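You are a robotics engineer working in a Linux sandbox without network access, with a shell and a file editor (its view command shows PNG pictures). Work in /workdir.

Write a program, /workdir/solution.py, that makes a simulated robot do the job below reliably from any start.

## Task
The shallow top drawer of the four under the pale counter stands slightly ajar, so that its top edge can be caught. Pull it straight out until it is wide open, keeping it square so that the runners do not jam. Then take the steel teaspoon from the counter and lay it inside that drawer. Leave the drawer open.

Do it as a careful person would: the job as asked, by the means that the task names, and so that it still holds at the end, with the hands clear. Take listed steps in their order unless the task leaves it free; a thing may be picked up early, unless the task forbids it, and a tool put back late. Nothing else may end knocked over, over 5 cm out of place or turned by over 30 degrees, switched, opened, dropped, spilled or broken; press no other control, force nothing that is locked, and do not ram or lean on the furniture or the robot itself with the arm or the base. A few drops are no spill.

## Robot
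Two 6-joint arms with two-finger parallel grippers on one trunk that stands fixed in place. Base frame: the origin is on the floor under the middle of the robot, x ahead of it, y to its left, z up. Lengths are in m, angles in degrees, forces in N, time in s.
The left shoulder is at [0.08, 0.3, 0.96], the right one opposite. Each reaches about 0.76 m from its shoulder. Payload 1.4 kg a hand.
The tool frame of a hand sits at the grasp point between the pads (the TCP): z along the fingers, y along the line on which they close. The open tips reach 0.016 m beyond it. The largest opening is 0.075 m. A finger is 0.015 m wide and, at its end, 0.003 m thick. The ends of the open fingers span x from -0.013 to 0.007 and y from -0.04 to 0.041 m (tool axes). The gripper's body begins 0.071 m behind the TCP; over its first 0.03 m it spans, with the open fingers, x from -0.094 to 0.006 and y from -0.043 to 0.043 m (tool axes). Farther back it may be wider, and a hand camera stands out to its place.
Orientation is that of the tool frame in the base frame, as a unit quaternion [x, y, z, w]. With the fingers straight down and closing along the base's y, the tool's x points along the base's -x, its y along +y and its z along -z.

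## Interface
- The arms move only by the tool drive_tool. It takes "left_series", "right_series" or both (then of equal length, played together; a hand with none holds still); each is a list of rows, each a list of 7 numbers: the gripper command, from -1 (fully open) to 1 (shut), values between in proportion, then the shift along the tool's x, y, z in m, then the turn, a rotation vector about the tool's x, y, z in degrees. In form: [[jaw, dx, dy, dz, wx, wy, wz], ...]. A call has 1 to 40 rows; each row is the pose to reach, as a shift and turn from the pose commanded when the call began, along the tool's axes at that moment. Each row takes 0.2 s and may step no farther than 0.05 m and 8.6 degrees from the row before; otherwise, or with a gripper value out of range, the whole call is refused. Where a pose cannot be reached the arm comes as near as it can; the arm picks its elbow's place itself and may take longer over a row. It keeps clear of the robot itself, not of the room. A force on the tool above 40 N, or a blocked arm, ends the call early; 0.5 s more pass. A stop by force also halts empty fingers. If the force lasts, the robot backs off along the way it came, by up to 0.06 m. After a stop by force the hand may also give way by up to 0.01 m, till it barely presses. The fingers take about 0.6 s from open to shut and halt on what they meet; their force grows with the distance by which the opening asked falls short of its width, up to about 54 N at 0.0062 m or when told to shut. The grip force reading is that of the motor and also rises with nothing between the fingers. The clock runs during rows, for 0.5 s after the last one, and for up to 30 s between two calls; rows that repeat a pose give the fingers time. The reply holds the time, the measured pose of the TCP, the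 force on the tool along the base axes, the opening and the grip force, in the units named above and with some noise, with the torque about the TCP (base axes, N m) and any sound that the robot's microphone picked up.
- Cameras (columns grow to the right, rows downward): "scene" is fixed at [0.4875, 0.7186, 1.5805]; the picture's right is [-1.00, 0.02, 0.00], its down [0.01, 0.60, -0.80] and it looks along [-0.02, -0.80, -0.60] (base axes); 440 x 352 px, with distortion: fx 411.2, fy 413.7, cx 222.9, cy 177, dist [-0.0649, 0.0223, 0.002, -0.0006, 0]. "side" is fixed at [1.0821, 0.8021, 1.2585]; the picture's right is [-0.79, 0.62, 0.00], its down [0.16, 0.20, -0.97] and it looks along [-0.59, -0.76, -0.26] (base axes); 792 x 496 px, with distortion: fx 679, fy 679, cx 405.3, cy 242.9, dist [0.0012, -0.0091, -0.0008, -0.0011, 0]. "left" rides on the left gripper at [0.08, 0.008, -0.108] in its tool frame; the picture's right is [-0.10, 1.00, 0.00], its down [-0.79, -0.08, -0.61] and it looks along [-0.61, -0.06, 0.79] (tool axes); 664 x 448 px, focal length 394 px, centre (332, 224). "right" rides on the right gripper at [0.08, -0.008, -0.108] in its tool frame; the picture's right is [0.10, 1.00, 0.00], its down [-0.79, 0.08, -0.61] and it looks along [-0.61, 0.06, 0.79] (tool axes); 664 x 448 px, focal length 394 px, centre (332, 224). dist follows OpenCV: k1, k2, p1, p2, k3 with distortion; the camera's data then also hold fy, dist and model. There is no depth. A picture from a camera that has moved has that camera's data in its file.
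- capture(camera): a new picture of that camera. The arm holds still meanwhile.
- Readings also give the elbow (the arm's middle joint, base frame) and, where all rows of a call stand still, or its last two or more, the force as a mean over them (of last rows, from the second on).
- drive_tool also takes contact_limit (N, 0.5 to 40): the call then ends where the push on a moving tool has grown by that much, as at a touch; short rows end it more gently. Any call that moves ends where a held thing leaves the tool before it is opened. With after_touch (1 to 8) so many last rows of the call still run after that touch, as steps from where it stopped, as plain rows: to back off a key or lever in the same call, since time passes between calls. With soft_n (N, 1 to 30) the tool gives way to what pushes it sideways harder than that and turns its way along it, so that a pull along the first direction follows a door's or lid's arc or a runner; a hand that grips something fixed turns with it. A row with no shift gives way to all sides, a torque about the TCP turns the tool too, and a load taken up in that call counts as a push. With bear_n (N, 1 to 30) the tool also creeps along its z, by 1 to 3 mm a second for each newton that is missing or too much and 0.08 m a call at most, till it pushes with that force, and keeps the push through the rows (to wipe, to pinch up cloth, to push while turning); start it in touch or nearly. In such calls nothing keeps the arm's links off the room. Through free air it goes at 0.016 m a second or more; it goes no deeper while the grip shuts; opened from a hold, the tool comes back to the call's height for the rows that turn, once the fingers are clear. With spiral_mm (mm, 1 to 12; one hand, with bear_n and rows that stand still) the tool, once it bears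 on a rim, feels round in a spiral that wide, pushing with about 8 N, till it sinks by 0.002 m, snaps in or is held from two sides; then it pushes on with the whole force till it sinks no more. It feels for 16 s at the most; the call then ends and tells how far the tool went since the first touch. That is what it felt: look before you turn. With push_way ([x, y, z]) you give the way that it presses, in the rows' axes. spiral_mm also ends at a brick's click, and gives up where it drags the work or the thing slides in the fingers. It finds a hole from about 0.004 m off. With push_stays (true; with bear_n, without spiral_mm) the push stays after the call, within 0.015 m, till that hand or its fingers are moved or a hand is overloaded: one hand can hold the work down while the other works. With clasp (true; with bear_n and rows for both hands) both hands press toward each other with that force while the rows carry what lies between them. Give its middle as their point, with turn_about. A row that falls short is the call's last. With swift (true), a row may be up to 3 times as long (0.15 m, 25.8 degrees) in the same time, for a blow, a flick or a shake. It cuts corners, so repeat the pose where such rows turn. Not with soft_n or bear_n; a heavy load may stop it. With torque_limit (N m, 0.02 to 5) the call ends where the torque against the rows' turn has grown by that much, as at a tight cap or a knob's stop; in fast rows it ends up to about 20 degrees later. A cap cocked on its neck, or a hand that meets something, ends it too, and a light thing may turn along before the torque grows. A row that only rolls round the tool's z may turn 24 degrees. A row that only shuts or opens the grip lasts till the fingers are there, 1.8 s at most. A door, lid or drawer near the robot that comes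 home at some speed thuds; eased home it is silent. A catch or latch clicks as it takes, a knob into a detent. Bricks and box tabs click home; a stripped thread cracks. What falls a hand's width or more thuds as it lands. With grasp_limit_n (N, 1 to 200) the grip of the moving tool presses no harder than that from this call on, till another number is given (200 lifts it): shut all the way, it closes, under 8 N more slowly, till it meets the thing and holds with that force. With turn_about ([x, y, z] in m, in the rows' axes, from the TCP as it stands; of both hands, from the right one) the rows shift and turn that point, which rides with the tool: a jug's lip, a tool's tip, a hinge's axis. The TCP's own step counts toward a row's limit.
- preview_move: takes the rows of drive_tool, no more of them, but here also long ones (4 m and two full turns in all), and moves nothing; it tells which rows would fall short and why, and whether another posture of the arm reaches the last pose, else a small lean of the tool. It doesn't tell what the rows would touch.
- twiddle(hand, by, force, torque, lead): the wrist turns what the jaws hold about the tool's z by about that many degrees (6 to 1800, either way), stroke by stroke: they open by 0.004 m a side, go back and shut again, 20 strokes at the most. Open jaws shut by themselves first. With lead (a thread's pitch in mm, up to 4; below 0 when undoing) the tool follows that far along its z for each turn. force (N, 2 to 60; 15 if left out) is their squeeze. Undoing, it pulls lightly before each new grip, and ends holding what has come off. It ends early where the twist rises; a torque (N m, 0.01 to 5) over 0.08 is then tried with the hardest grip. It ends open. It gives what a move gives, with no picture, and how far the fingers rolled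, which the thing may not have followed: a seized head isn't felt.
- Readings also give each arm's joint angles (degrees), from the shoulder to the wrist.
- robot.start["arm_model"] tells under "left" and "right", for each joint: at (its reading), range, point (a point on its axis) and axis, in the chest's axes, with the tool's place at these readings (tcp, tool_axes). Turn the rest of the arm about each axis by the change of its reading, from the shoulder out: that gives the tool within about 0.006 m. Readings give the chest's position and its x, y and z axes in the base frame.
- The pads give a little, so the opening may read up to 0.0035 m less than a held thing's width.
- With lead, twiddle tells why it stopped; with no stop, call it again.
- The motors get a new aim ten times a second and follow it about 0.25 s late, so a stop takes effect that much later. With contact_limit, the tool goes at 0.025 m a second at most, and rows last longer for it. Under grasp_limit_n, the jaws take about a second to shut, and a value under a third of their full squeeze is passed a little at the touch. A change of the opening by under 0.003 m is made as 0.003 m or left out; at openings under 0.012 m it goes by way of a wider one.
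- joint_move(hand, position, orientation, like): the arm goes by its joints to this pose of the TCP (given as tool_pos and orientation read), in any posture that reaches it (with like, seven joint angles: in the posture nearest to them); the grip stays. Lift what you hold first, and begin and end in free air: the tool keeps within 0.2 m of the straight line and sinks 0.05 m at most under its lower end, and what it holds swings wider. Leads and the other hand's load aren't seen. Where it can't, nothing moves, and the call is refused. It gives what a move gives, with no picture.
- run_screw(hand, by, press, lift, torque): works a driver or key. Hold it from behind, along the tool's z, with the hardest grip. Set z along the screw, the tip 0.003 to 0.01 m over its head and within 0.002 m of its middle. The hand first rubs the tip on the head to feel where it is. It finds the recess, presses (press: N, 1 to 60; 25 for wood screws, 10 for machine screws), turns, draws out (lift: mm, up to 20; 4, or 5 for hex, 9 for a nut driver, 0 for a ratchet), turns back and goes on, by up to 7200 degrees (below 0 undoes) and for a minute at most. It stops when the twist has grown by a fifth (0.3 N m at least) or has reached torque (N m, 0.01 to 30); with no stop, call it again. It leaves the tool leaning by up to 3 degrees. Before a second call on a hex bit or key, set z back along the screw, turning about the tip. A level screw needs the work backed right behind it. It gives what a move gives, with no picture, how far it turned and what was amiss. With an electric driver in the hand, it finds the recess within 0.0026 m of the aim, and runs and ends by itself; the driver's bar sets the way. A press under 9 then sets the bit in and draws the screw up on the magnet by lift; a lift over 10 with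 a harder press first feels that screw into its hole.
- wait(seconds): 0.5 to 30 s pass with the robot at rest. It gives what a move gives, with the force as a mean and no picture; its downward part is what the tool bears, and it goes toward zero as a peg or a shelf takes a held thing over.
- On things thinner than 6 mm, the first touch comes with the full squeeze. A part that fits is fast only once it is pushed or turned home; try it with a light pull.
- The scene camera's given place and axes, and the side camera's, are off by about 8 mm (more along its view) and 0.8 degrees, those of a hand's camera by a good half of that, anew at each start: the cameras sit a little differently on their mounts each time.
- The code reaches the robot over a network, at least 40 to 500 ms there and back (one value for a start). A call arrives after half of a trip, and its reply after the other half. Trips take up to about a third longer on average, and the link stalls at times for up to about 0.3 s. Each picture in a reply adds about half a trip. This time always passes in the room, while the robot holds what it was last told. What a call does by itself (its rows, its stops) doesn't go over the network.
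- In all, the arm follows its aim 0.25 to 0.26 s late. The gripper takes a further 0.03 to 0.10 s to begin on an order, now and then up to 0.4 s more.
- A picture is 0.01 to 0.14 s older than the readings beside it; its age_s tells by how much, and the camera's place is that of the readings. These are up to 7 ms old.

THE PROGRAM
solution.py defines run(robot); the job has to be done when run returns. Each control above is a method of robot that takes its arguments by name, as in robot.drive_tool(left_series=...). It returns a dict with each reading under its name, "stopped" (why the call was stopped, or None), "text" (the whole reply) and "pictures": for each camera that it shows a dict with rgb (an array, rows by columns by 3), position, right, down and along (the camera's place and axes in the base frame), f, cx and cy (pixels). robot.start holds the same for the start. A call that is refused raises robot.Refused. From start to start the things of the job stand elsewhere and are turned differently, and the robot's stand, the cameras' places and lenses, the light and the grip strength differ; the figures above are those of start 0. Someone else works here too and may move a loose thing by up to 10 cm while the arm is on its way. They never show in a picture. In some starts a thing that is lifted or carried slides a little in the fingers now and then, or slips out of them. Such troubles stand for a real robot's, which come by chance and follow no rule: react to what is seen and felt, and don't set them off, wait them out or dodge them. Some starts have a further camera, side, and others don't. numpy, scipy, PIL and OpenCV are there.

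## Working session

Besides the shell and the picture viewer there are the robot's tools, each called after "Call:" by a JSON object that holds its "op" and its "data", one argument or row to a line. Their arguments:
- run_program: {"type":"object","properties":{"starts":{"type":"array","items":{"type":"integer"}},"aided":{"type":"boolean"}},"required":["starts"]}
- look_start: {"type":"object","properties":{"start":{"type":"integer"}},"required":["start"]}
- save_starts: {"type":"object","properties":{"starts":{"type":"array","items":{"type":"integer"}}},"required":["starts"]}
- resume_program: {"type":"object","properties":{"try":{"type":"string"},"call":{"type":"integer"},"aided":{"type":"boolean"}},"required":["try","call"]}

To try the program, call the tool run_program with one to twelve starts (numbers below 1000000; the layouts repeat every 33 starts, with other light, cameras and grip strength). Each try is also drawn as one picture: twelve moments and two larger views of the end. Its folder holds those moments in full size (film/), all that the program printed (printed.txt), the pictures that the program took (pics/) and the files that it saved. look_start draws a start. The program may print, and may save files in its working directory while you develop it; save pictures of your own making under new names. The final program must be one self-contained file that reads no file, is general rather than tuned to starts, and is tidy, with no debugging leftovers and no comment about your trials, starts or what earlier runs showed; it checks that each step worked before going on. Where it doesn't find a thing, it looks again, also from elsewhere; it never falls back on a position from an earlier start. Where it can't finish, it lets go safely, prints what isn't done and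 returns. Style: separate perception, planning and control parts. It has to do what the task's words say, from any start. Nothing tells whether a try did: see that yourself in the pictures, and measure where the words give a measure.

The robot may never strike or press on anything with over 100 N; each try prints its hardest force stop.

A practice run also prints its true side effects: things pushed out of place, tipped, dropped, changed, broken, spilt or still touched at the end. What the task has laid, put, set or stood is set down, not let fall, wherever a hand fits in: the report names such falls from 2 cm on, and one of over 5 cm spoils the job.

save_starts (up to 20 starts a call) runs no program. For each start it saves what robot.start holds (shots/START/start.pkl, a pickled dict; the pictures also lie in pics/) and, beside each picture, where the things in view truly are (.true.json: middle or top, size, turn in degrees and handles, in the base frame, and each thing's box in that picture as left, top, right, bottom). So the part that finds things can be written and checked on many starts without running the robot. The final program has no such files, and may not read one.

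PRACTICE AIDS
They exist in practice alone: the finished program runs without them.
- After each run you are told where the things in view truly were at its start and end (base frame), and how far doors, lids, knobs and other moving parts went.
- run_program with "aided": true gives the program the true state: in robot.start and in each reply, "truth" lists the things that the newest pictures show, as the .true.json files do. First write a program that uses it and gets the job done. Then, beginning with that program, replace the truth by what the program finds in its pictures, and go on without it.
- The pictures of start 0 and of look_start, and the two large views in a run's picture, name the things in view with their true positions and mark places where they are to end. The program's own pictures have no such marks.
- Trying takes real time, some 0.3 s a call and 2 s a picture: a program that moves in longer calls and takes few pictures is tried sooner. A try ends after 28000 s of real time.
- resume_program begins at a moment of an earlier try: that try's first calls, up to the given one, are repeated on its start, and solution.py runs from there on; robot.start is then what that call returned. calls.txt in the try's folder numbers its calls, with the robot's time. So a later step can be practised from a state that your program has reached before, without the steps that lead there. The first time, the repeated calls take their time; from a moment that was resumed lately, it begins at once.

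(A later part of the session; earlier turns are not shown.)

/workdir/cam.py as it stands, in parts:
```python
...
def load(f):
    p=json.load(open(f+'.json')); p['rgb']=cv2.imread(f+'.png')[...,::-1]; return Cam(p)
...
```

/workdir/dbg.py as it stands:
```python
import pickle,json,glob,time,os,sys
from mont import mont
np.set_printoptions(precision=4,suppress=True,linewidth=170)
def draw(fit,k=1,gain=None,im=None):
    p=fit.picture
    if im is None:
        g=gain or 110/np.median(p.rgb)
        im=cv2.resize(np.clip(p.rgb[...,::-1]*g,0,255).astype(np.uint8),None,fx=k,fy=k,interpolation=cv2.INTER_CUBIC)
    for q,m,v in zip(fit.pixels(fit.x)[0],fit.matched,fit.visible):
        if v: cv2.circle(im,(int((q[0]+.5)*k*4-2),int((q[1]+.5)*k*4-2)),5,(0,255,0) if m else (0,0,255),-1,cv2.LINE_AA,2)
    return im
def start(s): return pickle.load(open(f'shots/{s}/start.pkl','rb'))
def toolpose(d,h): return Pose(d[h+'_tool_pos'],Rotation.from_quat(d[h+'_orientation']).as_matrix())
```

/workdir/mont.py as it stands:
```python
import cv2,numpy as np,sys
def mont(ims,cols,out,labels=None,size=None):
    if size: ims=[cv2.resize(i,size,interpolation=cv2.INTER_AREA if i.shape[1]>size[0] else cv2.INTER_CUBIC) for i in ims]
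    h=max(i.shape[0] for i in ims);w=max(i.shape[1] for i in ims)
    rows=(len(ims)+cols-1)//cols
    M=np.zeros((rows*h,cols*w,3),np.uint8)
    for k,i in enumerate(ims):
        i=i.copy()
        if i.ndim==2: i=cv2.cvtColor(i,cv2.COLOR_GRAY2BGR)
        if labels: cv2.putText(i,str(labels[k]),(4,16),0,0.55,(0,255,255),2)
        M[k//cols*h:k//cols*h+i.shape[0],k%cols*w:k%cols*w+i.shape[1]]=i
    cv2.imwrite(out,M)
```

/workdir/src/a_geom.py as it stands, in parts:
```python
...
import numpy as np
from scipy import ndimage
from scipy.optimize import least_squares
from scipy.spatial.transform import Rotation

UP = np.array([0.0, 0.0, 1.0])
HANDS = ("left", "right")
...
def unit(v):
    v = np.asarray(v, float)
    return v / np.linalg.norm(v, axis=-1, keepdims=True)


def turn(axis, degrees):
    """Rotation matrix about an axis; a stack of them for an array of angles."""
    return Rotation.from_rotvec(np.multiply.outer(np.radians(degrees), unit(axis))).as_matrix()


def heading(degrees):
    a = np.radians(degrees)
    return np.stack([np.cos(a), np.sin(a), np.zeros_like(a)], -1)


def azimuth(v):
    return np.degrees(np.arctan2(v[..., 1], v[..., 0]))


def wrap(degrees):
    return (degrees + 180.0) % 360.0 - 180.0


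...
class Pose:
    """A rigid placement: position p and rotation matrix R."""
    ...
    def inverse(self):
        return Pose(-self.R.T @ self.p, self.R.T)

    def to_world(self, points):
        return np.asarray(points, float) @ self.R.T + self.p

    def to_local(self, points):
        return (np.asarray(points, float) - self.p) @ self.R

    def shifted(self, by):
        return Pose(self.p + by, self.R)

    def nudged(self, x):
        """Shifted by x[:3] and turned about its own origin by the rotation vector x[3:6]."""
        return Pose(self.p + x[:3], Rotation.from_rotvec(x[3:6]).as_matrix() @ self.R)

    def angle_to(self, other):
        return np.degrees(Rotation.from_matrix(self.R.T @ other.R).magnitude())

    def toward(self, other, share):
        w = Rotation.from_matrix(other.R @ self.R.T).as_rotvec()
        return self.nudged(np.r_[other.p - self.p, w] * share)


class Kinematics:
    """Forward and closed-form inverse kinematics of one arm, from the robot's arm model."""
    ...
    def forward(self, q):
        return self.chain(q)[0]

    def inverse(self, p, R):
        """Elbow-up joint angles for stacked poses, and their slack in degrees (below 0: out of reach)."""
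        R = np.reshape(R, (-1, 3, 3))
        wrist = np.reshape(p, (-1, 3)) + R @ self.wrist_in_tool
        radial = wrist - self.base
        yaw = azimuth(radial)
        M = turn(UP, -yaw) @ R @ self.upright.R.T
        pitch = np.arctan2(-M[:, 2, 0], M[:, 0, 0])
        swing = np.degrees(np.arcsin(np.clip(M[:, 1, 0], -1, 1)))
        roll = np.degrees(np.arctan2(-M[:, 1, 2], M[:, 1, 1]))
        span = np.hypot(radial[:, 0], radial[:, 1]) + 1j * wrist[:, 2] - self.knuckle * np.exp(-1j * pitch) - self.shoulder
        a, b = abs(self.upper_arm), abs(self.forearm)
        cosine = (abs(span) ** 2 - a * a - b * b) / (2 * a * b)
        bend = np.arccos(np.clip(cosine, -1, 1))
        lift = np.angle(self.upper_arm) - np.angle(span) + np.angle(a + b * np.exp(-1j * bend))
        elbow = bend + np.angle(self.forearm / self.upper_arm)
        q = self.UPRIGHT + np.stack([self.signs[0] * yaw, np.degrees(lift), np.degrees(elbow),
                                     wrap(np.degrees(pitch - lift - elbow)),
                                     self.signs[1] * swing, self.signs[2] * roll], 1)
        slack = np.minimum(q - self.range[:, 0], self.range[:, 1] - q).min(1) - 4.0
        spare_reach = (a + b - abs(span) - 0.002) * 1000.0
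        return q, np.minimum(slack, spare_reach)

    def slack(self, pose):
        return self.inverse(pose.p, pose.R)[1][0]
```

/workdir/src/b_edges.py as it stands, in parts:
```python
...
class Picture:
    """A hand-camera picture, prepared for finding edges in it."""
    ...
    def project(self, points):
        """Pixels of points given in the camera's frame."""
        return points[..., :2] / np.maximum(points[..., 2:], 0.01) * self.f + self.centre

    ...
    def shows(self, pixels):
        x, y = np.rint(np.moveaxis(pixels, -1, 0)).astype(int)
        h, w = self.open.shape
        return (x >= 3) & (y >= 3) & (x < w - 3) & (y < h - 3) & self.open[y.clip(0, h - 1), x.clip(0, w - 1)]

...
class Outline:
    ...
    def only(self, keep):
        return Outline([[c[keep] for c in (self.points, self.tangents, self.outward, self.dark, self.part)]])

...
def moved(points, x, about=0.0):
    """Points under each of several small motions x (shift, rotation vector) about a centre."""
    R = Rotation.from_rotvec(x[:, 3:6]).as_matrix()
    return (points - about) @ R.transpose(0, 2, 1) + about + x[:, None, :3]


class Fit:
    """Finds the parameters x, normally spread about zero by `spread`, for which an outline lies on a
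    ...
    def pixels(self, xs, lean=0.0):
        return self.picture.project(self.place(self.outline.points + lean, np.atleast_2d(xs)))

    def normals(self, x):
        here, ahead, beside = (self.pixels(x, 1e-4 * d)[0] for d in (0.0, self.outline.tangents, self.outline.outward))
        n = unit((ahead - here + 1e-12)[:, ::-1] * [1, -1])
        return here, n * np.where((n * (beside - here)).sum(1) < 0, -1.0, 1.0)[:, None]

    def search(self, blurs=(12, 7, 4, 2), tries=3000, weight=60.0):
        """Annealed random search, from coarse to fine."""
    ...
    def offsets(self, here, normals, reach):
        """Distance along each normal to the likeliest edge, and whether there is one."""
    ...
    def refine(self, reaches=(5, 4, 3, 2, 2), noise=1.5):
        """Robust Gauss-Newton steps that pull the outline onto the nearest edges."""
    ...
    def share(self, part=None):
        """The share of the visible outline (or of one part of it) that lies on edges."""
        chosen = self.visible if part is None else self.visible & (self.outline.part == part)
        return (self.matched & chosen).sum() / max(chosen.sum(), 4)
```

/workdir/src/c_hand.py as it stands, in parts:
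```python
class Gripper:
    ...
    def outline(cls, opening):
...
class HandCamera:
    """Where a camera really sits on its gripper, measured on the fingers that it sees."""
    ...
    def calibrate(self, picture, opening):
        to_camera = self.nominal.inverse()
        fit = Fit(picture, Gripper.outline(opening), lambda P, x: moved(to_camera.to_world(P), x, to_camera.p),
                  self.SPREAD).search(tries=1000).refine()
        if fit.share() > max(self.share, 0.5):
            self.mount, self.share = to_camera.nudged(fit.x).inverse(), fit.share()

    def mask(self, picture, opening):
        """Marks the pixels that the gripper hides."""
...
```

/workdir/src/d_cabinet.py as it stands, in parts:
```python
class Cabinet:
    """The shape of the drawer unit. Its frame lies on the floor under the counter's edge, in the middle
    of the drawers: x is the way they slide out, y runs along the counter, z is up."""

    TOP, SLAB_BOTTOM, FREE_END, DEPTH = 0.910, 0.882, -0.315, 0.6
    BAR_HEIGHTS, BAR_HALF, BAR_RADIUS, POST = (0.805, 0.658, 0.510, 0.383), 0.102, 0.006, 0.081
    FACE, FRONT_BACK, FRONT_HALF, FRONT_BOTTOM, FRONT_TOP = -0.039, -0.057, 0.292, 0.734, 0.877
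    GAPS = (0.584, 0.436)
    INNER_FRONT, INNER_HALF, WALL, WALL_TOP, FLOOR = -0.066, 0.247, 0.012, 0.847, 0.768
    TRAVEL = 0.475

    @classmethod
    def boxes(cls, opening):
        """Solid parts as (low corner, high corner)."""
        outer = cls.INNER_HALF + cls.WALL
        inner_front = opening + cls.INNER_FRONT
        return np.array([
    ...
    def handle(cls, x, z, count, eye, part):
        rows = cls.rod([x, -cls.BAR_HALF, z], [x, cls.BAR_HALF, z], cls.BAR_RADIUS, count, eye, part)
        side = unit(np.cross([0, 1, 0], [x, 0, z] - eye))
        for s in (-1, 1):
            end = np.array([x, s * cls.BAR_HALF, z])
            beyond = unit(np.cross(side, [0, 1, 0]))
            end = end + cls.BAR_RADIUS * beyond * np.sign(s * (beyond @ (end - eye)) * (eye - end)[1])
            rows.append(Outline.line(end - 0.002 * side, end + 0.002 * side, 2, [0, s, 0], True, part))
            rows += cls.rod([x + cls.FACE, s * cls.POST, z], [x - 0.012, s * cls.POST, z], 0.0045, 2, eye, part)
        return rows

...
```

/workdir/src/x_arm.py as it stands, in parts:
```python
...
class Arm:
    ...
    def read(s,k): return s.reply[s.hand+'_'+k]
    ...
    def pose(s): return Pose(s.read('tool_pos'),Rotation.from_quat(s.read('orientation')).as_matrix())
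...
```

View /workdir/v/b12.png

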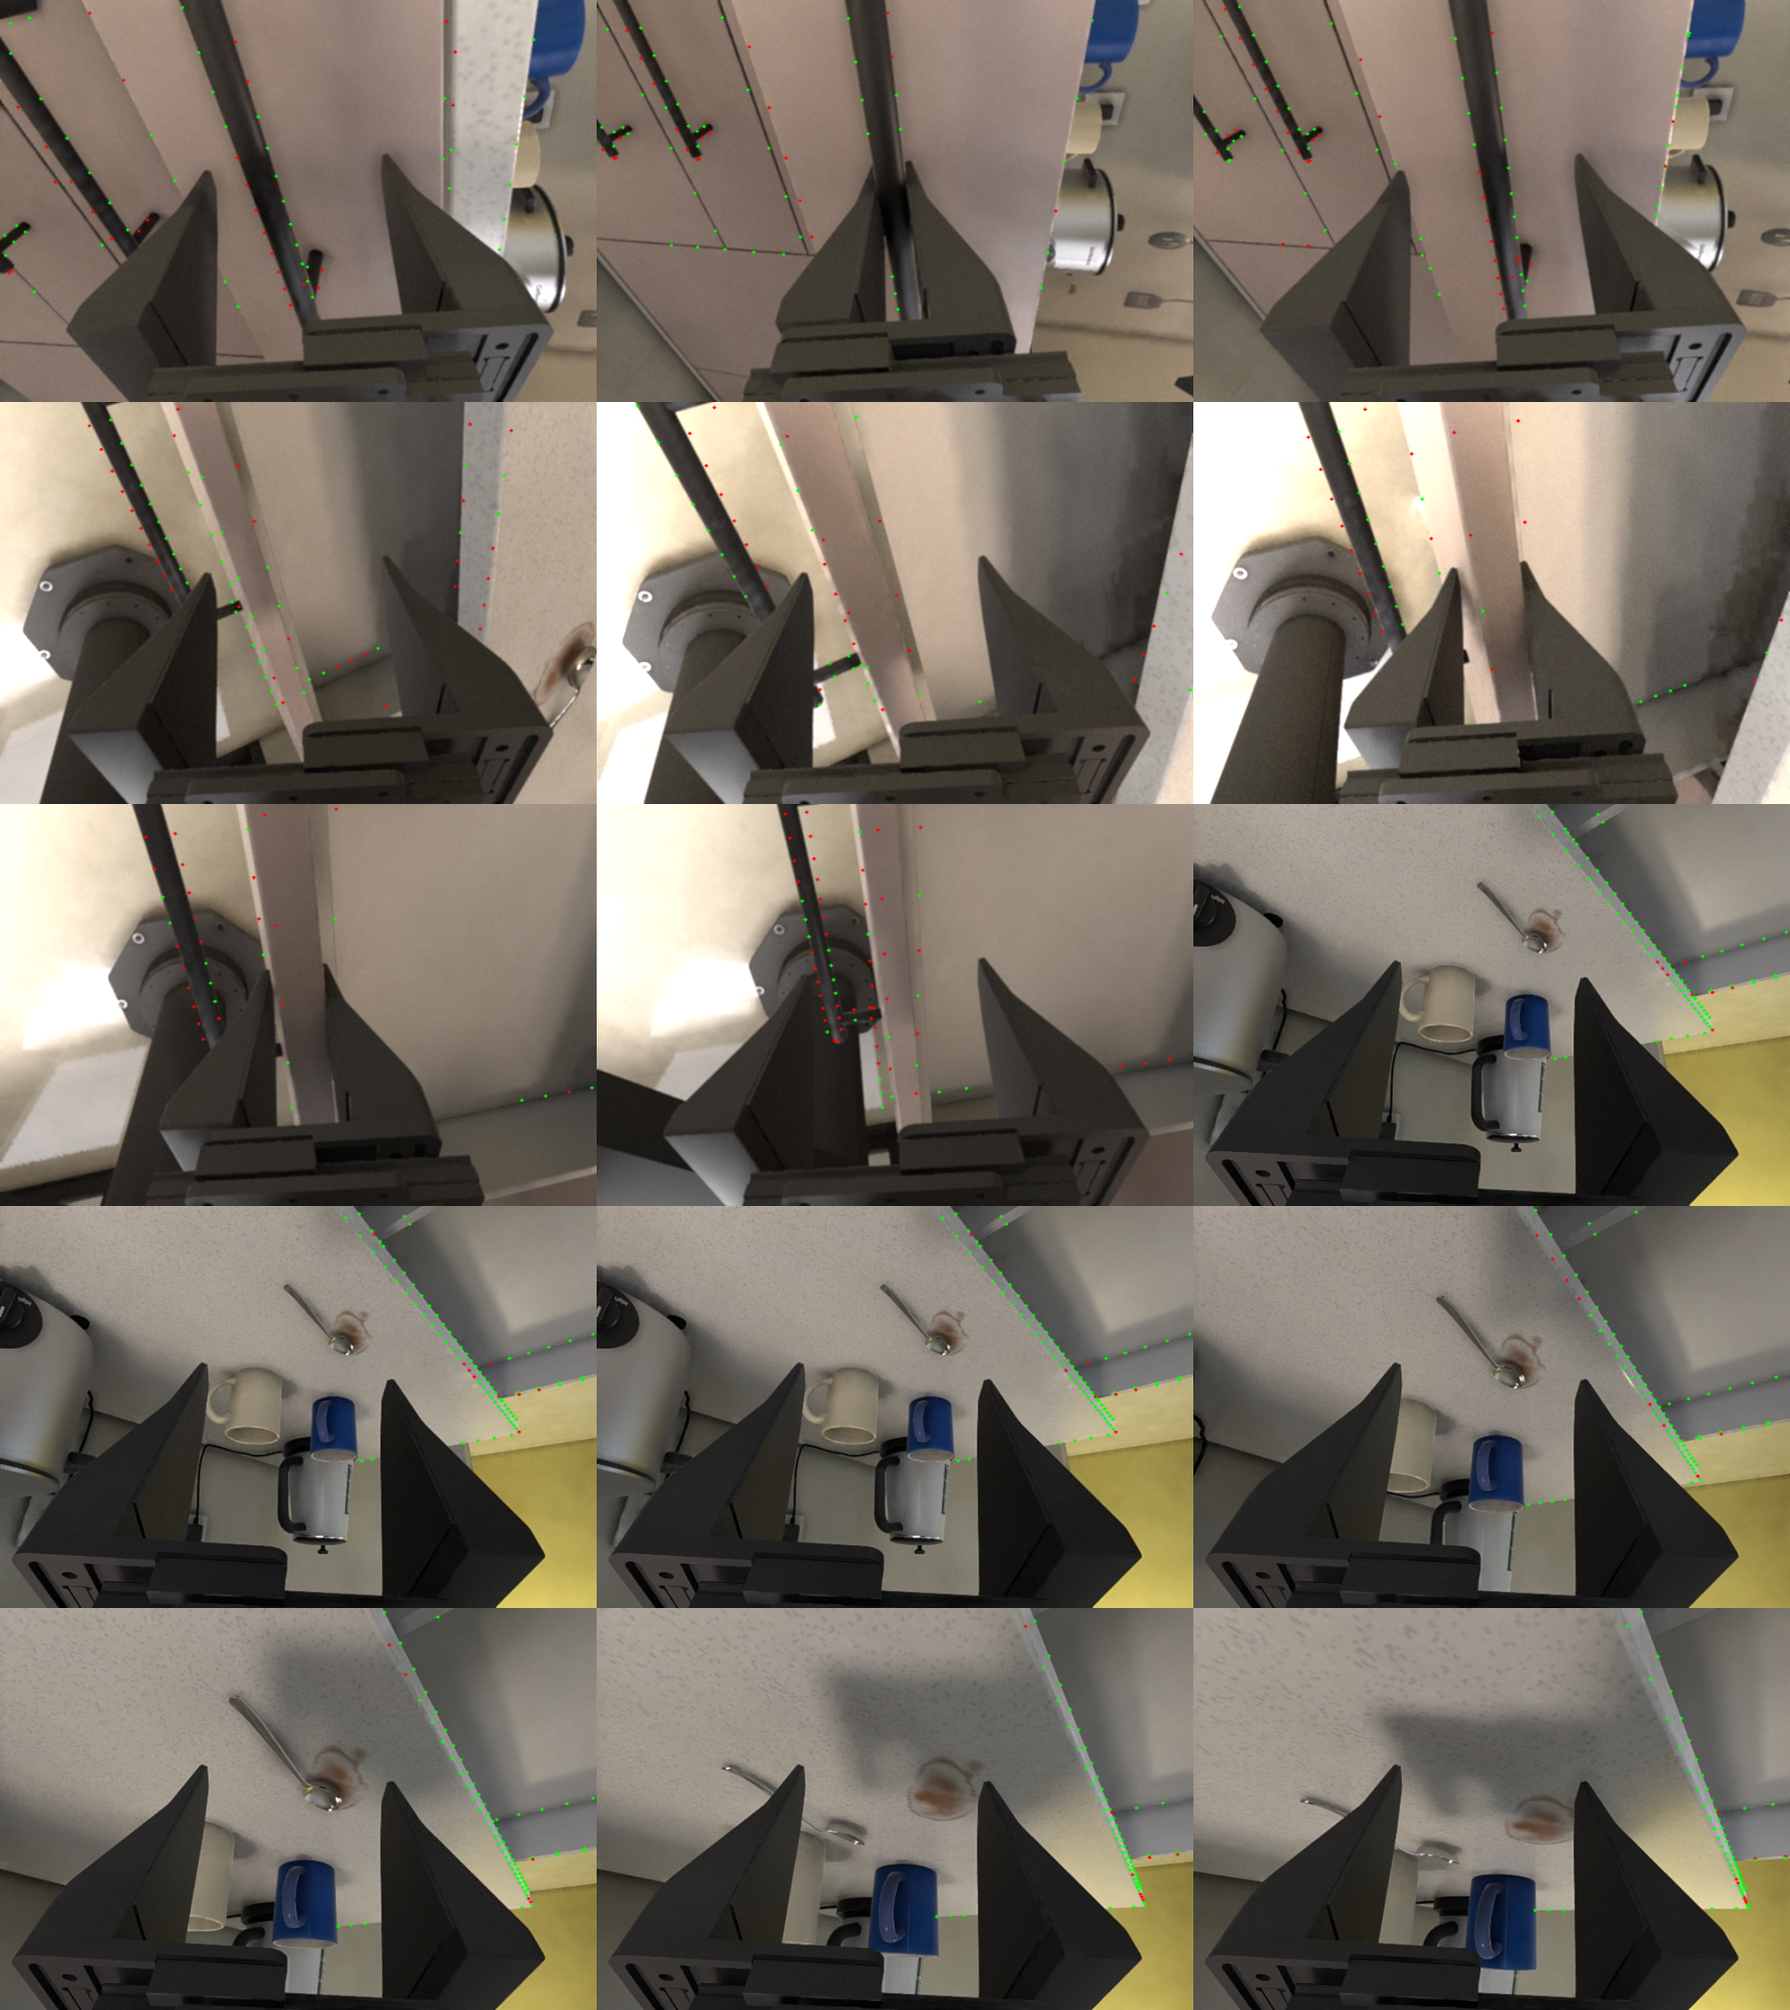

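```bash
cd /workdir; sed -i 's/BAR_HEIGHTS, BAR_HALF, BAR_RADIUS, POST = \(.*\), 0.102, 0.006, 0.081/BAR_HEIGHTS, BAR_HALF, BAR_RADIUS, POST = \1, 0.102, 0.0055, 0.081/' src/d_cabinet.py
cat > t11.py <<'EOF'
for f in ('src/a_geom.py','src/b_edges.py','src/c_hand.py','src/d_cabinet.py','dbg.py'): exec(open(f).read())
names=['SLAB_BOTTOM','FREE_END','BAR_HALF','BAR_RADIUS','POST','FACE','FRONT_BACK','FRONT_HALF','FRONT_BOTTOM','FRONT_TOP','INNER_HALF','WALL','WALL_TOP','FLOOR']
def getd(): return np.array([getattr(Cabinet,n) for n in names]+list(Cabinet.BAR_HEIGHTS[1:])+list(Cabinet.GAPS))
def setd(v):
    for n,a in zip(names,v): setattr(Cabinet,n,a)
    k=len(names);Cabinet.BAR_HEIGHTS=(.805,*v[k:k+3]);Cabinet.GAPS=tuple(v[k+3:])
V=[]
for s in (5,12,31):
    L=pickle.load(open(f'runs/005_start{s}/log.pkl','rb'));E=pickle.load(open(f'err{s}.pkl','rb'))
    dr=[t for t in json.load(open(f'shots/{s}/pics/000_scene.true.json'))['things'] if t['name']=='top tea counter drawer'][0]
    C=Pose((np.array(dr['handles'][0])-heading(135.)*.05)*[1,1,0],turn(UP,135))
    cams={};op=.05
    for l,e in zip([l for l in L if l['tag'] not in('scene','side','r_grip','l_grip')],E):
        p=Picture(l['pic']);h=l['hand'];T=Pose(*l['tool'])
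        if h not in cams: cams[h]=HandCamera(p,T); cams[h].calibrate(p,l['opening'])
        cams[h].mask(p,l['opening'])
        t=[t for t in l['truth'] if t['name']=='top tea counter drawer']
        if t: op=t[0]['now']
        if e[7]>.58: V.append([p,C.inverse()@T.nudged(e[5])@cams[h].mount,op,l['tag'],s])
hid=Cabinet.hides
for it in range(4):
    d0=getd();I=np.eye(len(d0))/.003**2;b=np.zeros(len(d0));sh=[]
    for v in V:
        p,cam,op=v[:3]
        f=Fit(p,Cabinet.outline(cam.p,op),lambda P,x:moved(cam.to_local(P),x),[.01]*3+[.03]*3).refine((4,3,2))
        cam=v[1]=cam@Pose().nudged(f.x).inverse();f.x[:]=0;sh.append(f.share())
        Cabinet.hides=classmethod(lambda c,P,e,o:np.zeros(len(P),bool));full=Cabinet.outline(cam.p,op);keep=~hid(full.points,cam.p,op)
        f.outline=full.only(keep);here,n=f.normals(f.x);off,found=f.offsets(here,n,4);ok=found&p.shows(here)&(f.outline.part!='gap')
        Jp=((f.pixels(np.eye(6)*1e-5)-here)*n).sum(2).T*1e5
        Jd=[]
        for k in range(len(d0)):
            setd(d0+np.eye(len(d0))[k]*1e-4);Jd.append(((p.project(cam.to_local(Cabinet.outline(cam.p,op).points[keep]))-here)*n).sum(1)*1e4)
        setd(d0);Jd=np.array(Jd).T;Cabinet.hides=hid
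        w=ok/(1+(off/1.5)**2)
        A=(Jp.T*w)@Jp+np.diag(np.array([.01]*3+[.03]*3)**-2.);B=(Jp.T*w)@Jd
        I+=(Jd.T*w)@Jd-B.T@np.linalg.solve(A,B);b+=Jd.T@(w*off)-B.T@np.linalg.solve(A,Jp.T@(w*off))
    I[-5:-2,-5:-2]+=np.eye(3)/.0005**2
    setd(d0+np.linalg.solve(I,b));print(np.mean(sh),np.min(sh))
    print({n:round(float(a),4) for n,a in zip(names+['b1','b2','b3','g1','g2'],getd())})
print(np.sqrt(np.diag(np.linalg.inv(I)))*1e3)
EOF
python t11.py
```

```text
0.8695120443273847 0.723404255319149
{'SLAB_BOTTOM': 0.8816, 'FREE_END': -0.317, 'BAR_HALF': 0.1004, 'BAR_RADIUS': 0.0056, 'POST': 0.0809, 'FACE': -0.039, 'FRONT_BACK': -0.0568, 'FRONT_HALF': 0.2933, 'FRONT_BOTTOM': 0.7329, 'FRONT_TOP': 0.8771, 'INNER_HALF': 0.2473, 'WALL': 0.0121, 'WALL_TOP': 0.8471, 'FLOOR': 0.7679, 'b1': 0.6576, 'b2': 0.5097, 'b3': 0.3832, 'g1': 0.584, 'g2': 0.436}
0.9026946650418518 0.6818181818181818
{'SLAB_BOTTOM': 0.8815, 'FREE_END': -0.3179, 'BAR_HALF': 0.1003, 'BAR_RADIUS': 0.0056, 'POST': 0.0809, 'FACE': -0.039, 'FRONT_BACK': -0.0567, 'FRONT_HALF': 0.2937, 'FRONT_BOTTOM': 0.7328, 'FRONT_TOP': 0.8772, 'INNER_HALF': 0.2468, 'WALL': 0.012, 'WALL_TOP': 0.8475, 'FLOOR': 0.7683, 'b1': 0.6576, 'b2': 0.5098, 'b3': 0.3834, 'g1': 0.584, 'g2': 0.436}
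0.9062430940094034 0.7272727272727273
{'SLAB_BOTTOM': 0.8815, 'FREE_END': -0.318, 'BAR_HALF': 0.1003, 'BAR_RADIUS': 0.0057, 'POST': 0.0809, 'FACE': -0.039, 'FRONT_BACK': -0.0567, 'FRONT_HALF': 0.2938, 'FRONT_BOTTOM': 0.7327, 'FRONT_TOP': 0.8772, 'INNER_HALF': 0.2463, 'WALL': 0.012, 'WALL_TOP': 0.8479, 'FLOOR': 0.7688, 'b1': 0.6576, 'b2': 0.5098, 'b3': 0.3835, 'g1': 0.584, 'g2': 0.436}
0.9059270152242149 0.75
{'SLAB_BOTTOM': 0.8814, 'FREE_END': -0.3181, 'BAR_HALF': 0.1003, 'BAR_RADIUS': 0.0057, 'POST': 0.0809, 'FACE': -0.039, 'FRONT_BACK': -0.0567, 'FRONT_HALF': 0.2938, 'FRONT_BOTTOM': 0.7327, 'FRONT_TOP': 0.8773, 'INNER_HALF': 0.2461, 'WALL': 0.0119, 'WALL_TOP': 0.8481, 'FLOOR': 0.769, 'b1': 0.6576, 'b2': 0.5099, 'b3': 0.3836, 'g1': 0.584, 'g2': 0.436}
[0.0541 0.8822 0.0999 0.0157 0.0781 0.0764 0.1306 0.2207 0.0964 0.0613 0.3096 0.2172 0.2429 0.3553 0.1199 0.2162 0.3084 3.     3.    ]
```

```bash
cd /workdir; python - <<'EOF'
import re
s=open('src/a_geom.py').read()
a=s.index('    def inverse(self, p, R):')
s=s[:a]+'''    def inverse(self, p, R):
        """Elbow-up joint angles for stacked poses, and by how many mm the arm could stretch further."""
        R = np.reshape(R, (-1, 3, 3))
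        wrist = np.reshape(p, (-1, 3)) + R @ self.wrist_in_tool
        radial = wrist - self.base
        yaw = azimuth(radial)
        M = turn(UP, -yaw) @ R @ self.upright.R.T
        pitch = np.arctan2(-M[:, 2, 0], M[:, 0, 0])
        swing = np.degrees(np.arcsin(np.clip(M[:, 1, 0], -1, 1)))
        roll = np.degrees(np.arctan2(-M[:, 1, 2], M[:, 1, 1]))
        span = np.hypot(radial[:, 0], radial[:, 1]) + 1j * wrist[:, 2] - self.shoulder
        span = span - self.knuckle * np.exp(-1j * pitch)
        a, b = abs(self.upper_arm), abs(self.forearm)
        bend = np.arccos(np.clip((abs(span) ** 2 - a * a - b * b) / (2 * a * b), -1, 1))
        lift = np.angle(self.upper_arm) - np.angle(span) + np.angle(a + b * np.exp(-1j * bend))
        elbow = bend + np.angle(self.forearm / self.upper_arm)
        q = self.UPRIGHT + np.stack([self.signs[0] * yaw, np.degrees(lift), np.degrees(elbow),
                                     wrap(np.degrees(pitch - lift - elbow)),
                                     self.signs[1] * swing, self.signs[2] * roll], 1)
        return q, (a + b - abs(span)) * 1000.0

    def slack(self, q):
        """How far stacked joint angles are from a joint's end (degrees) or from a straight elbow (mm)."""
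        a, b = abs(self.upper_arm), abs(self.forearm)
        bend = np.radians(q[:, 2] - self.UPRIGHT[2]) - np.angle(self.forearm / self.upper_arm)
        stretch = np.sign(bend) * (a + b - abs(a + b * np.exp(1j * bend))) * 1000.0
        return np.minimum(np.minimum(q - self.range[:, 0], self.range[:, 1] - q).min(1) - 4.0, stretch - 2.0)
'''
s=s.replace('''    def angle_to(self, other):
        return np.degrees(Rotation.from_matrix(self.R.T @ other.R).magnitude())

    def toward(self, other, share):
        w = Rotation.from_matrix(other.R @ self.R.T).as_rotvec()
        return self.nudged(np.r_[other.p - self.p, w] * share)
''','''    def way_to(self, other):
        """The nudge that turns this pose into the other."""
        return np.r_[other.p - self.p, Rotation.from_matrix(other.R @ self.R.T).as_rotvec()]

    def line_to(self, other, count):
        """Stacked positions and rotations along the straight way to another pose."""
        ways = np.outer(np.linspace(0, 1, count), self.way_to(other))
        return self.p + ways[:, :3], Rotation.from_rotvec(ways[:, 3:]).as_matrix() @ self.R
''')
s=s.replace('from scipy import ndimage\nfrom scipy.optimize import least_squares\n','')
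import shutil; shutil.copy('src/a_geom.py','old_geom.py')
open('src/a_geom.py','w').write(s)
s=open('src/d_cabinet.py').read()
s=s.replace('0.910, 0.882, -0.315, 0.6','0.910, 0.8815, -0.318, 0.6').replace('(0.805, 0.658, 0.510, 0.383), 0.102, 0.0055, 0.081','(0.805, 0.6576, 0.51, 0.3835), 0.1, 0.0057, 0.081').replace('-0.039, -0.057, 0.292, 0.734, 0.877','-0.039, -0.057, 0.294, 0.733, 0.877').replace('0.247, 0.012, 0.847, 0.768','0.2465, 0.012, 0.848, 0.7685')
s=s.replace('''        side = unit(np.cross([0, 1, 0], [x, 0, z] - eye))
        for s in (-1, 1):
            end = np.array([x, s * cls.BAR_HALF, z])
            beyond = unit(np.cross(side, [0, 1, 0]))
            end = end + cls.BAR_RADIUS * beyond * np.sign(s * (beyond @ (end - eye)) * (eye - end)[1])
''','''        away = unit(([x, 0, z] - eye) * [1, 0, 1])
        side = np.cross([0, 1, 0], away)
        for s in (-1, 1):
            end = [x, s * cls.BAR_HALF, z] + cls.BAR_RADIUS * away * np.sign(s * eye[1] - cls.BAR_HALF) * -1
''')
open('src/d_cabinet.py','w').write(s)
EOF
grep -n "away" src/d_cabinet.py
```

```text
48:        away = unit(([x, 0, z] - eye) * [1, 0, 1])
49:        side = np.cross([0, 1, 0], away)
51:            end = [x, s * cls.BAR_HALF, z] + cls.BAR_RADIUS * away * np.sign(s * eye[1] - cls.BAR_HALF) * -1
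```

```bash
cd /workdir; sed -i 's/ - cls.BAR_HALF) \* -1/ - cls.BAR_HALF)/' src/d_cabinet.py
cat > src/e_site.py <<'EOF'


class View:
    """A picture, with the joint angles at which it was taken and the camera's place on the hand."""

    def __init__(self, hand, picture, joints, mount):
        self.hand, self.picture, self.joints, self.mount = hand, picture, joints, mount


class Sighting:
    """The cabinet's outline fitted to a view. It gives the tool's pose in the cabinet's frame and the
    drawer's opening, starting from a guess of both and the 7 x 7 covariance of that guess."""

    def __init__(self, view, tool, opening, covariance):
        self.view, self.guess, self.guessed_opening = view, tool, opening
        self.root = np.linalg.cholesky(covariance)
        self.fit = self.aim(np.zeros(7)).search().refine()
        self.fit = self.aim(self.fit.x).refine((3, 2, 2))
        self.tool, self.opening = self.decode(self.fit.x)
        self.covariance = self.root @ self.fit.covariance @ self.root.T
        self.share, self.count = self.fit.share(), self.fit.matched.sum()

    def decode(self, x):
        change = self.root @ x
        return self.guess.nudged(change), self.guessed_opening + change[6]

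    def aim(self, x):
        tool, opening = self.decode(x)
        camera, picture = tool @ self.view.mount, self.view.picture
        outline = Cabinet.outline(camera.p, opening)
        off_centre = np.abs(picture.project(camera.to_local(outline.points)) - picture.centre)
        outline = outline.only((off_centre < picture.centre + 40).all(1))
        slides = np.isin(outline.part, ("handle", "front"))[:, None] * [1.0, 0.0, 0.0]

        def place(points, xs):
            change = xs @ self.root.T
            points = points + slides * (self.guessed_opening + change[:, 6] - opening)[:, None, None]
            R = Rotation.from_rotvec(change[:, 3:6]).as_matrix() @ self.guess.R
            return self.view.mount.to_local((points - self.guess.p - change[:, None, :3]) @ R)

        fit = Fit(picture, outline, place, np.ones(7))
        fit.x = x
        return fit


def dark_strokes(picture):
    """The two end pixels of each thin, dark, straight stroke, longest first."""
    grey = picture.log.mean(2)
    depth = cv2.morphologyEx(grey, cv2.MORPH_BLACKHAT, cv2.getStructuringElement(cv2.MORPH_ELLIPSE, (21, 21)))
    dark = cv2.morphologyEx(np.uint8((depth > 0.35) & picture.open), cv2.MORPH_OPEN, np.ones((3, 3)))
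    count, labels = cv2.connectedComponents(dark)
    strokes = []
    for label in range(1, count):
        pixels = np.argwhere(labels == label)[:, ::-1].astype(np.float32)
        if len(pixels) > 100:
            along, centre = cv2.fitLine(pixels, cv2.DIST_L1, 0, 0.01, 0.01).reshape(2, 2)
            reach = (pixels - centre) @ along
            if np.ptp(reach) ** 2 > 5 * len(pixels):
                strokes.append((np.ptp(reach), centre + np.outer([reach.min(), reach.max()], along)))
    return [ends for _, ends in sorted(strokes, key=lambda stroke: -stroke[0])]


def search_cabinet(view, tool):
    """Takes each dark stroke for one of the bar handles, until the whole cabinet fits the picture."""
    camera, ajar = tool @ view.mount, 0.04
    guesses = []
    for ends in dark_strokes(view.picture)[:8]:
        rays = view.picture.rays(ends) @ camera.R.T
        if rays[:, 2].max() > -0.1:
            continue
        rays /= -rays[:, 2:]
        drop = 2 * Cabinet.BAR_HALF / np.linalg.norm(rays[0] - rays[1])
        middle = camera.p + drop * rays.mean(0)
        out = unit(np.cross(rays[0] - rays[1], UP))
        axes = turn(UP, azimuth(out * np.sign(out @ (camera.p - middle))))
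        for level, z in enumerate(Cabinet.BAR_HEIGHTS):
            bar = np.array([ajar * (level == 0), 0.0, z])
            misfit = abs(middle[2] - z) / drop
            if misfit < 0.3:
                guesses.append((misfit + 0.1 * level, bar, Pose(middle - axes @ bar, axes).inverse() @ tool))
    for _, bar, guess in sorted(guesses, key=lambda g: g[0])[:6]:
        about_bar = np.diag([0.012] * 3 + [0.07] * 3 + [0.025])
        about_bar[:3, 3:6] = 0.07 * np.cross(np.eye(3), guess.p - bar).T
        seen = Sighting(view, guess, ajar, about_bar @ about_bar.T)
        if seen.share > 0.75 and seen.count > 100 and seen.fit.share("handle") > 0.6 and seen.opening > -0.01:
            return seen
    return None


class Site:
    """Where the cabinet stands, how far its drawer is out, and how each arm's readings err:
    one Kalman state, which every sighting of the cabinet refines."""

    ARM = {"left": slice(4, 19), "right": slice(19, 34)}
    ARM_SPREAD = np.r_[1.5, 2.0, 3.0, 3.0, 3.0, 3.0, [0.02] * 3, [0.002] * 3, [0.006] * 3]
    SPREAD = np.r_[0.05, 0.05, 8.0, 0.05, ARM_SPREAD, ARM_SPREAD]
    UNMODELLED = np.diag(np.r_[[0.0015] * 3, [0.004] * 3, 0.0005] ** 2)
    WORKING_POSTURES = np.array([[0.0, 25.0, 95.0, 60.0, 90.0, 0.0], [0.0, 60.0, 60.0, 20.0, 90.0, 0.0]])

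    def __init__(self, kinematics):
        self.kinematics = kinematics
        self.x = np.zeros(len(self.SPREAD))
        information = np.diag(self.SPREAD ** -2.0)
        for hand in HANDS:
            for q in self.WORKING_POSTURES:
                tip = self.jacobian(hand, q)[:3, self.ARM[hand]] / 0.01
                information[self.ARM[hand], self.ARM[hand]] += tip.T @ tip
        self.covariance = np.linalg.inv(information)

    @property
    def opening(self):
        return self.x[3]

    @staticmethod
    def cabinet(x):
        return Pose([x[0], x[1], 0.0], turn(UP, x[2]))

    def shoulder(self, hand):
        return self.cabinet(self.x).to_local(self.kinematics[hand].base)

    def tool(self, hand, q, x=None):
        """The tool's true pose, in the cabinet's frame, at these joint readings."""
        x = self.x if x is None else x
        error = x[self.ARM[hand]]
        flange = self.kinematics[hand].forward(q + error[:6]).shifted(error[6:9])
        return self.cabinet(x).inverse() @ flange @ Pose().nudged(error[9:])

    def joints(self, hand, p, R):
        """The joint readings that bring the tool to stacked true poses, and their slack (below 0: out of reach)."""
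        error, cabinet = self.x[self.ARM[hand]], self.cabinet(self.x)
        back = Pose().nudged(error[9:]).inverse()
        R = cabinet.R @ R
        q, spare = self.kinematics[hand].inverse(cabinet.to_world(p) + R @ back.p - error[6:9], R @ back.R)
        q = q - error[:6]
        return q, np.minimum(spare, self.kinematics[hand].slack(q))

    def camera(self, view):
        return self.tool(view.hand, view.joints) @ view.mount

    def jacobian(self, hand, q):
        here = self.tool(hand, q)
        H = np.zeros((7, len(self.x)))
        for i in np.r_[0:3, self.ARM[hand]]:
            step = np.eye(len(self.x))[i] * self.SPREAD[i] * 1e-3
            H[:6, i] = here.way_to(self.tool(hand, q, self.x + step)) / step[i]
        H[6, 3] = 1.0
        return H

    def begin(self, seen):
        """Sets the cabinet where a first sighting puts it."""
        read = self.kinematics[seen.view.hand].forward(seen.view.joints)
        yaw = azimuth((read.R @ seen.tool.R.T)[:, 0])
        self.x[:4] = *(read.p - turn(UP, yaw) @ seen.tool.p)[:2], yaw, seen.opening
        self.absorb(seen)

    def absorb(self, seen):
        hand, q, prior = seen.view.hand, seen.view.joints, self.x
        for _ in range(3):
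            H = self.jacobian(hand, q)
            miss = np.r_[self.tool(hand, q).way_to(seen.tool), seen.opening - self.opening] + H @ (self.x - prior)
            expected = H @ self.covariance @ H.T + self.UNMODELLED
            gain = self.covariance @ H.T @ np.linalg.inv(expected)
            self.x = prior + gain @ miss
        self.covariance -= gain @ (expected - seen.covariance) @ gain.T

    def observe(self, view):
        """Refines the state with a view. Returns the sighting, or None where the cabinet was not recognised."""
        H = self.jacobian(view.hand, view.joints)
        expected = H @ self.covariance @ H.T + self.UNMODELLED
        seen = Sighting(view, self.tool(view.hand, view.joints), self.opening, expected)
        if seen.share < 0.62 or seen.count < 20:
            return None
        self.absorb(seen)
        return seen

    def drawer_moved(self, by, doubt):
        self.x[3] += by
        self.covariance[3, 3] += doubt ** 2
EOF
cat > lib.py <<'EOF'
import glob
for f in sorted(glob.glob('src/[a-w]_*.py'))+['dbg.py']: exec(compile(open(f).read(),f,'exec'))
def true_things(s):
    T={}
    for f in glob.glob(f'shots/{s%33}/pics/*.true.json'):
        for t in json.load(open(f))['things']: T[t['name']]=t
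    return T
def true_cabinet(s):
    return Pose((np.array(true_things(s)['top tea counter drawer']['handles'][0])-heading(135.)*.05)*[1,1,0],turn(UP,135))
EOF
cat > t12.py <<'EOF'
exec(open('lib.py').read())
s=int(sys.argv[1]);ims=[]
L=pickle.load(open(f'runs/005_start{s}/log.pkl','rb'));d=start(s);C=true_cabinet(s)
K={h:Kinematics(d['arm_model'][h],Pose(d['chest position'])) for h in HANDS}
site=Site(K);cams={};op=.05
for n,i in enumerate([11,0,15,16,17,20,21,28,31,32,33,4,7,9]):
    if i>=len(L): continue
    l=L[i];p=Picture(l['pic']);h=l['hand'];T=Pose(*l['tool'])
    if h not in cams: cams[h]=HandCamera(p,T); cams[h].calibrate(p,l['opening'])
    cams[h].mask(p,l['opening'])
    t=[t for t in l['truth'] if t['name']=='top tea counter drawer']
    if t and abs(t[0]['now']-op)>.002: site.drawer_moved(t[0]['now']-op+.005,.015);op=t[0]['now']
    v=View(h,p,K[h].inverse(T.p,T.R)[0][0],cams[h].mount);t0=time.time()
    before=site.tool(h,v.joints)
    if n==0: seen=search_cabinet(v,T);site.begin(seen)
    else: seen=site.observe(v)
    if seen is None: print(i,'none');continue
    w=before.way_to(seen.tool)
    print(i,h[0],l['tag'].ljust(8),'innov',(w[:3]*1e3).round(1),np.degrees(w[3:]).round(1),'share',round(seen.share,2),seen.count,'cab',((site.x[:2]-C.p[:2])*1e3).round(1),(site.x[2]-135).round(1),'op',round(site.opening,4),op,round(time.time()-t0,1))
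EOF
python t12.py 5 & python t12.py 12 > o12.txt; wait; cat o12.txt; python t12.py 31
```

```text
11 l survey   innov [  60.1 -193.3    1.1] [   2.6    2.6 -133.9] share 0.97 250 cab [  5.  -11.6] -0.7 op 0.0497 0.05 2.9
0 r r0       innov [-7.7 13.1 -2.8] [ 3.8 -2.8 -3.3] share 0.91 178 cab [8.3 0.2] 0.2 op 0.0498 0.05 1.1
15 l far      innov [-8.5 -6.7 -6. ] [-0.2 -1.1  0. ] share 0.93 127 cab [ 6.  -0.2] 0.2 op 0.0499 0.05 0.9
16 l mid      innov [-0.3 -0.5 -0.3] [ 0.  -0.1 -0. ] share 0.9 95 cab [ 5.9 -0.1] 0.2 op 0.0499 0.05 0.9
17 l near     innov [-0.7 -0.3 -1.1] [-0.  -0.1 -0.1] share 0.9 80 cab [ 5.9 -0.2] 0.2 op 0.0499 0.05 0.8
20 l back     innov [-0.4  0.8  1.9] [ 0.1  0.2 -0. ] share 0.84 64 cab [ 6.1 -0.1] 0.1 op 0.298 0.2965 0.7
21 l above    innov [0.2 0.9 0.9] [ 0.1  0.1 -0.1] share 0.95 104 cab [ 6.2 -0.5] 0.1 op 0.2994 0.2987 0.8
28 r r_over   innov [ 1.7 -4.4  0. ] [ 0.2 -0.2 -0. ] share 0.93 92 cab [ 3.6 -4.2] -0.3 op 0.3657 0.36 0.7
31 r spoon    innov [  5.8   3.5 -13. ] [ 0.4 -0.   0. ] share 0.76 26 cab [ 7.4 -2.8] -0.0 op 0.3657 0.36 0.8
32 r spoon    innov [-2.7 -0.5 -0.2] [ 0.2 -0.2  0. ] share 0.78 28 cab [ 6.4 -2.7] -0.1 op 0.3657 0.36 0.6
4 r r_stack  innov [-3.5  2.8  2.8] [ 0.2  0.5 -0.2] share 0.95 245 cab [ 5.1 -4. ] -0.3 op 0.051 0.05 1.3
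7 r r_stack  innov [-1.2 -0.8 -1.3] [ 0.3 -0.2  0.1] share 0.98 219 cab [ 4.5 -4.1] -0.3 op 0.0509 0.05 1.8
9 r r_stack  innov [-3.8  1.2 -1.4] [ 0.3  0.2 -0.3] share 0.94 147 cab [ 5.6 -2.8] -0.1 op 0.051 0.05 0.9
11 l survey   innov [  10.1 -240.2   10.1] [  -2.3   -7.7 -139.9] share 0.96 240 cab [25.5 15.4] 4.4 op 0.0494 0.05 1.2
0 r r0       innov [-37.1 -12.2   3.4] [ 1.2 -1.4  4. ] share 0.89 183 cab [8.2 5.8] 1.1 op 0.0494 0.05 1.3
15 l far      innov [ 0.1 -0.   0.3] [-0. -0. -0.] share 0.95 230 cab [8.2 5.7] 1.1 op 0.0494 0.05 1.1
16 l mid      innov [ 3.5 -2.1 -0.1] [-0.9 -0.7  0.4] share 0.87 89 cab [8.9 1.2] 0.3 op 0.0495 0.05 0.9
17 l near     innov [-2.2 -1.5 -1.1] [-0.  -0.4  0.1] share 0.91 86 cab [8.7 1.2] 0.3 op 0.0496 0.05 1.1
20 l back     innov [-0.7  1.6 -0. ] [ 0.1 -0.2 -0.1] share 0.82 72 cab [8.8 1.2] 0.3 op 0.1948 0.1924 0.9
21 l above    innov [-3.3 -0.7  2.1] [-0.1  0.3  0.1] share 0.81 55 cab [9. 2.] 0.4 op 0.1944 0.1924 0.8
28 r r_over   innov [ 1.5 -1.1 -0.6] [ 0.  -0.1  0.1] share 0.87 71 cab [8. 1.] 0.2 op 0.379 0.372 0.8
31 r spoon    innov [-2.1 -0.2  0.1] [ 0.1 -0.1 -0.2] share 0.87 69 cab [7.  1.5] 0.3 op 0.379 0.372 0.7
32 r spoon    innov [-1.7  0.1 -0.1] [ 0.1 -0.1 -0.1] share 0.94 66 cab [6.5 2.2] 0.3 op 0.379 0.372 0.6
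33 r spoon    innov [-1.2  0.6 -1.3] [ 0.2 -0.1 -0. ] share 0.91 59 cab [6.8 3. ] 0.4 op 0.379 0.372 0.6
4 r r_stack  innov [ 1.4 -0.  -1.5] [0.3 0.4 0.1] share 0.91 190 cab [6.8 2.6] 0.4 op 0.0492 0.05 1.0
7 r r_stack  innov [ 3.3 -2.4 -2.5] [0.4 0.3 0.3] share 0.96 228 cab [6.6 2.1] 0.3 op 0.0496 0.05 1.2
9 r r_stack  innov [-0.9  0.6 -2.4] [0.4 0.1 0.1] share 0.91 132 cab [7.6 3.6] 0.5 op 0.0497 0.05 0.8
11 l survey   innov [ 109.6 -137.3    7.5] [  -2.     0.3 -134.9] share 0.98 263 cab [ 7.7 -7.1] -0.3 op 0.0502 0.05 1.4
0 r r0       innov [-3.4  8.5  6.7] [-1.  -1.3 -2.5] share 0.89 194 cab [9.7 2.7] 0.3 op 0.0498 0.05 1.0
15 l far      innov [ 0.4 -6.8 -1.1] [-0.8 -0.9  0.2] share 0.9 139 cab [ 8.6 -2.5] -0.2 op 0.0499 0.05 1.3
16 l mid      innov [-0.3 -0.3 -0.5] [-0.2 -0.2 -0.3] share 0.96 110 cab [ 8.5 -2.9] -0.3 op 0.0499 0.05 0.8
17 l near     innov [-1.1 -0.5 -1.7] [-0.1 -0.2 -0.1] share 0.95 91 cab [ 8.4 -2.7] -0.3 op 0.0499 0.05 0.9
20 l back     innov [0.1 1.2 2.2] [ 0.1  0.2 -0.2] share 0.95 82 cab [ 8.7 -2.7] -0.4 op 0.2975 0.2955 0.7
21 l above    innov [0.8 1.7 1.2] [ 0.1  0.3 -0.2] share 0.94 137 cab [ 8.8 -3.2] -0.4 op 0.2973 0.2955 1.0
28 r r_over   innov [ 1.5 -3.7  1.1] [ 0.2 -0.  -0.1] share 0.88 112 cab [ 7.  -5.9] -0.6 op 0.3374 0.3305 0.9
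31 r spoon    innov [-4.6  0.1  0.6] [ 0.1  0.  -0.1] share 0.8 44 cab [ 6.1 -3.7] -0.4 op 0.3373 0.3305 1.4
32 none
33 r spoon    innov [-0.4  0.5 -1.9] [ 0.2 -0.  -0. ] share 0.66 31 cab [ 6.5 -3.1] -0.4 op 0.3373 0.3305 0.7
4 r r_stack  innov [ 0.9  3.  -2.2] [0.1 0.1 0. ] share 0.95 276 cab [ 7.6 -2.8] -0.3 op 0.0488 0.05 1.1
7 r r_stack  innov [ 2.3 -1.5 -3.4] [0.1 0.3 0.3] share 0.98 271 cab [ 7.4 -3. ] -0.4 op 0.0488 0.05 1.2
9 r r_stack  innov [-0.2  0.6 -3.7] [ 0.2 -0.1  0. ] share 0.93 166 cab [ 7.7 -2.7] -0.3 op 0.0489 0.05 0.9
```

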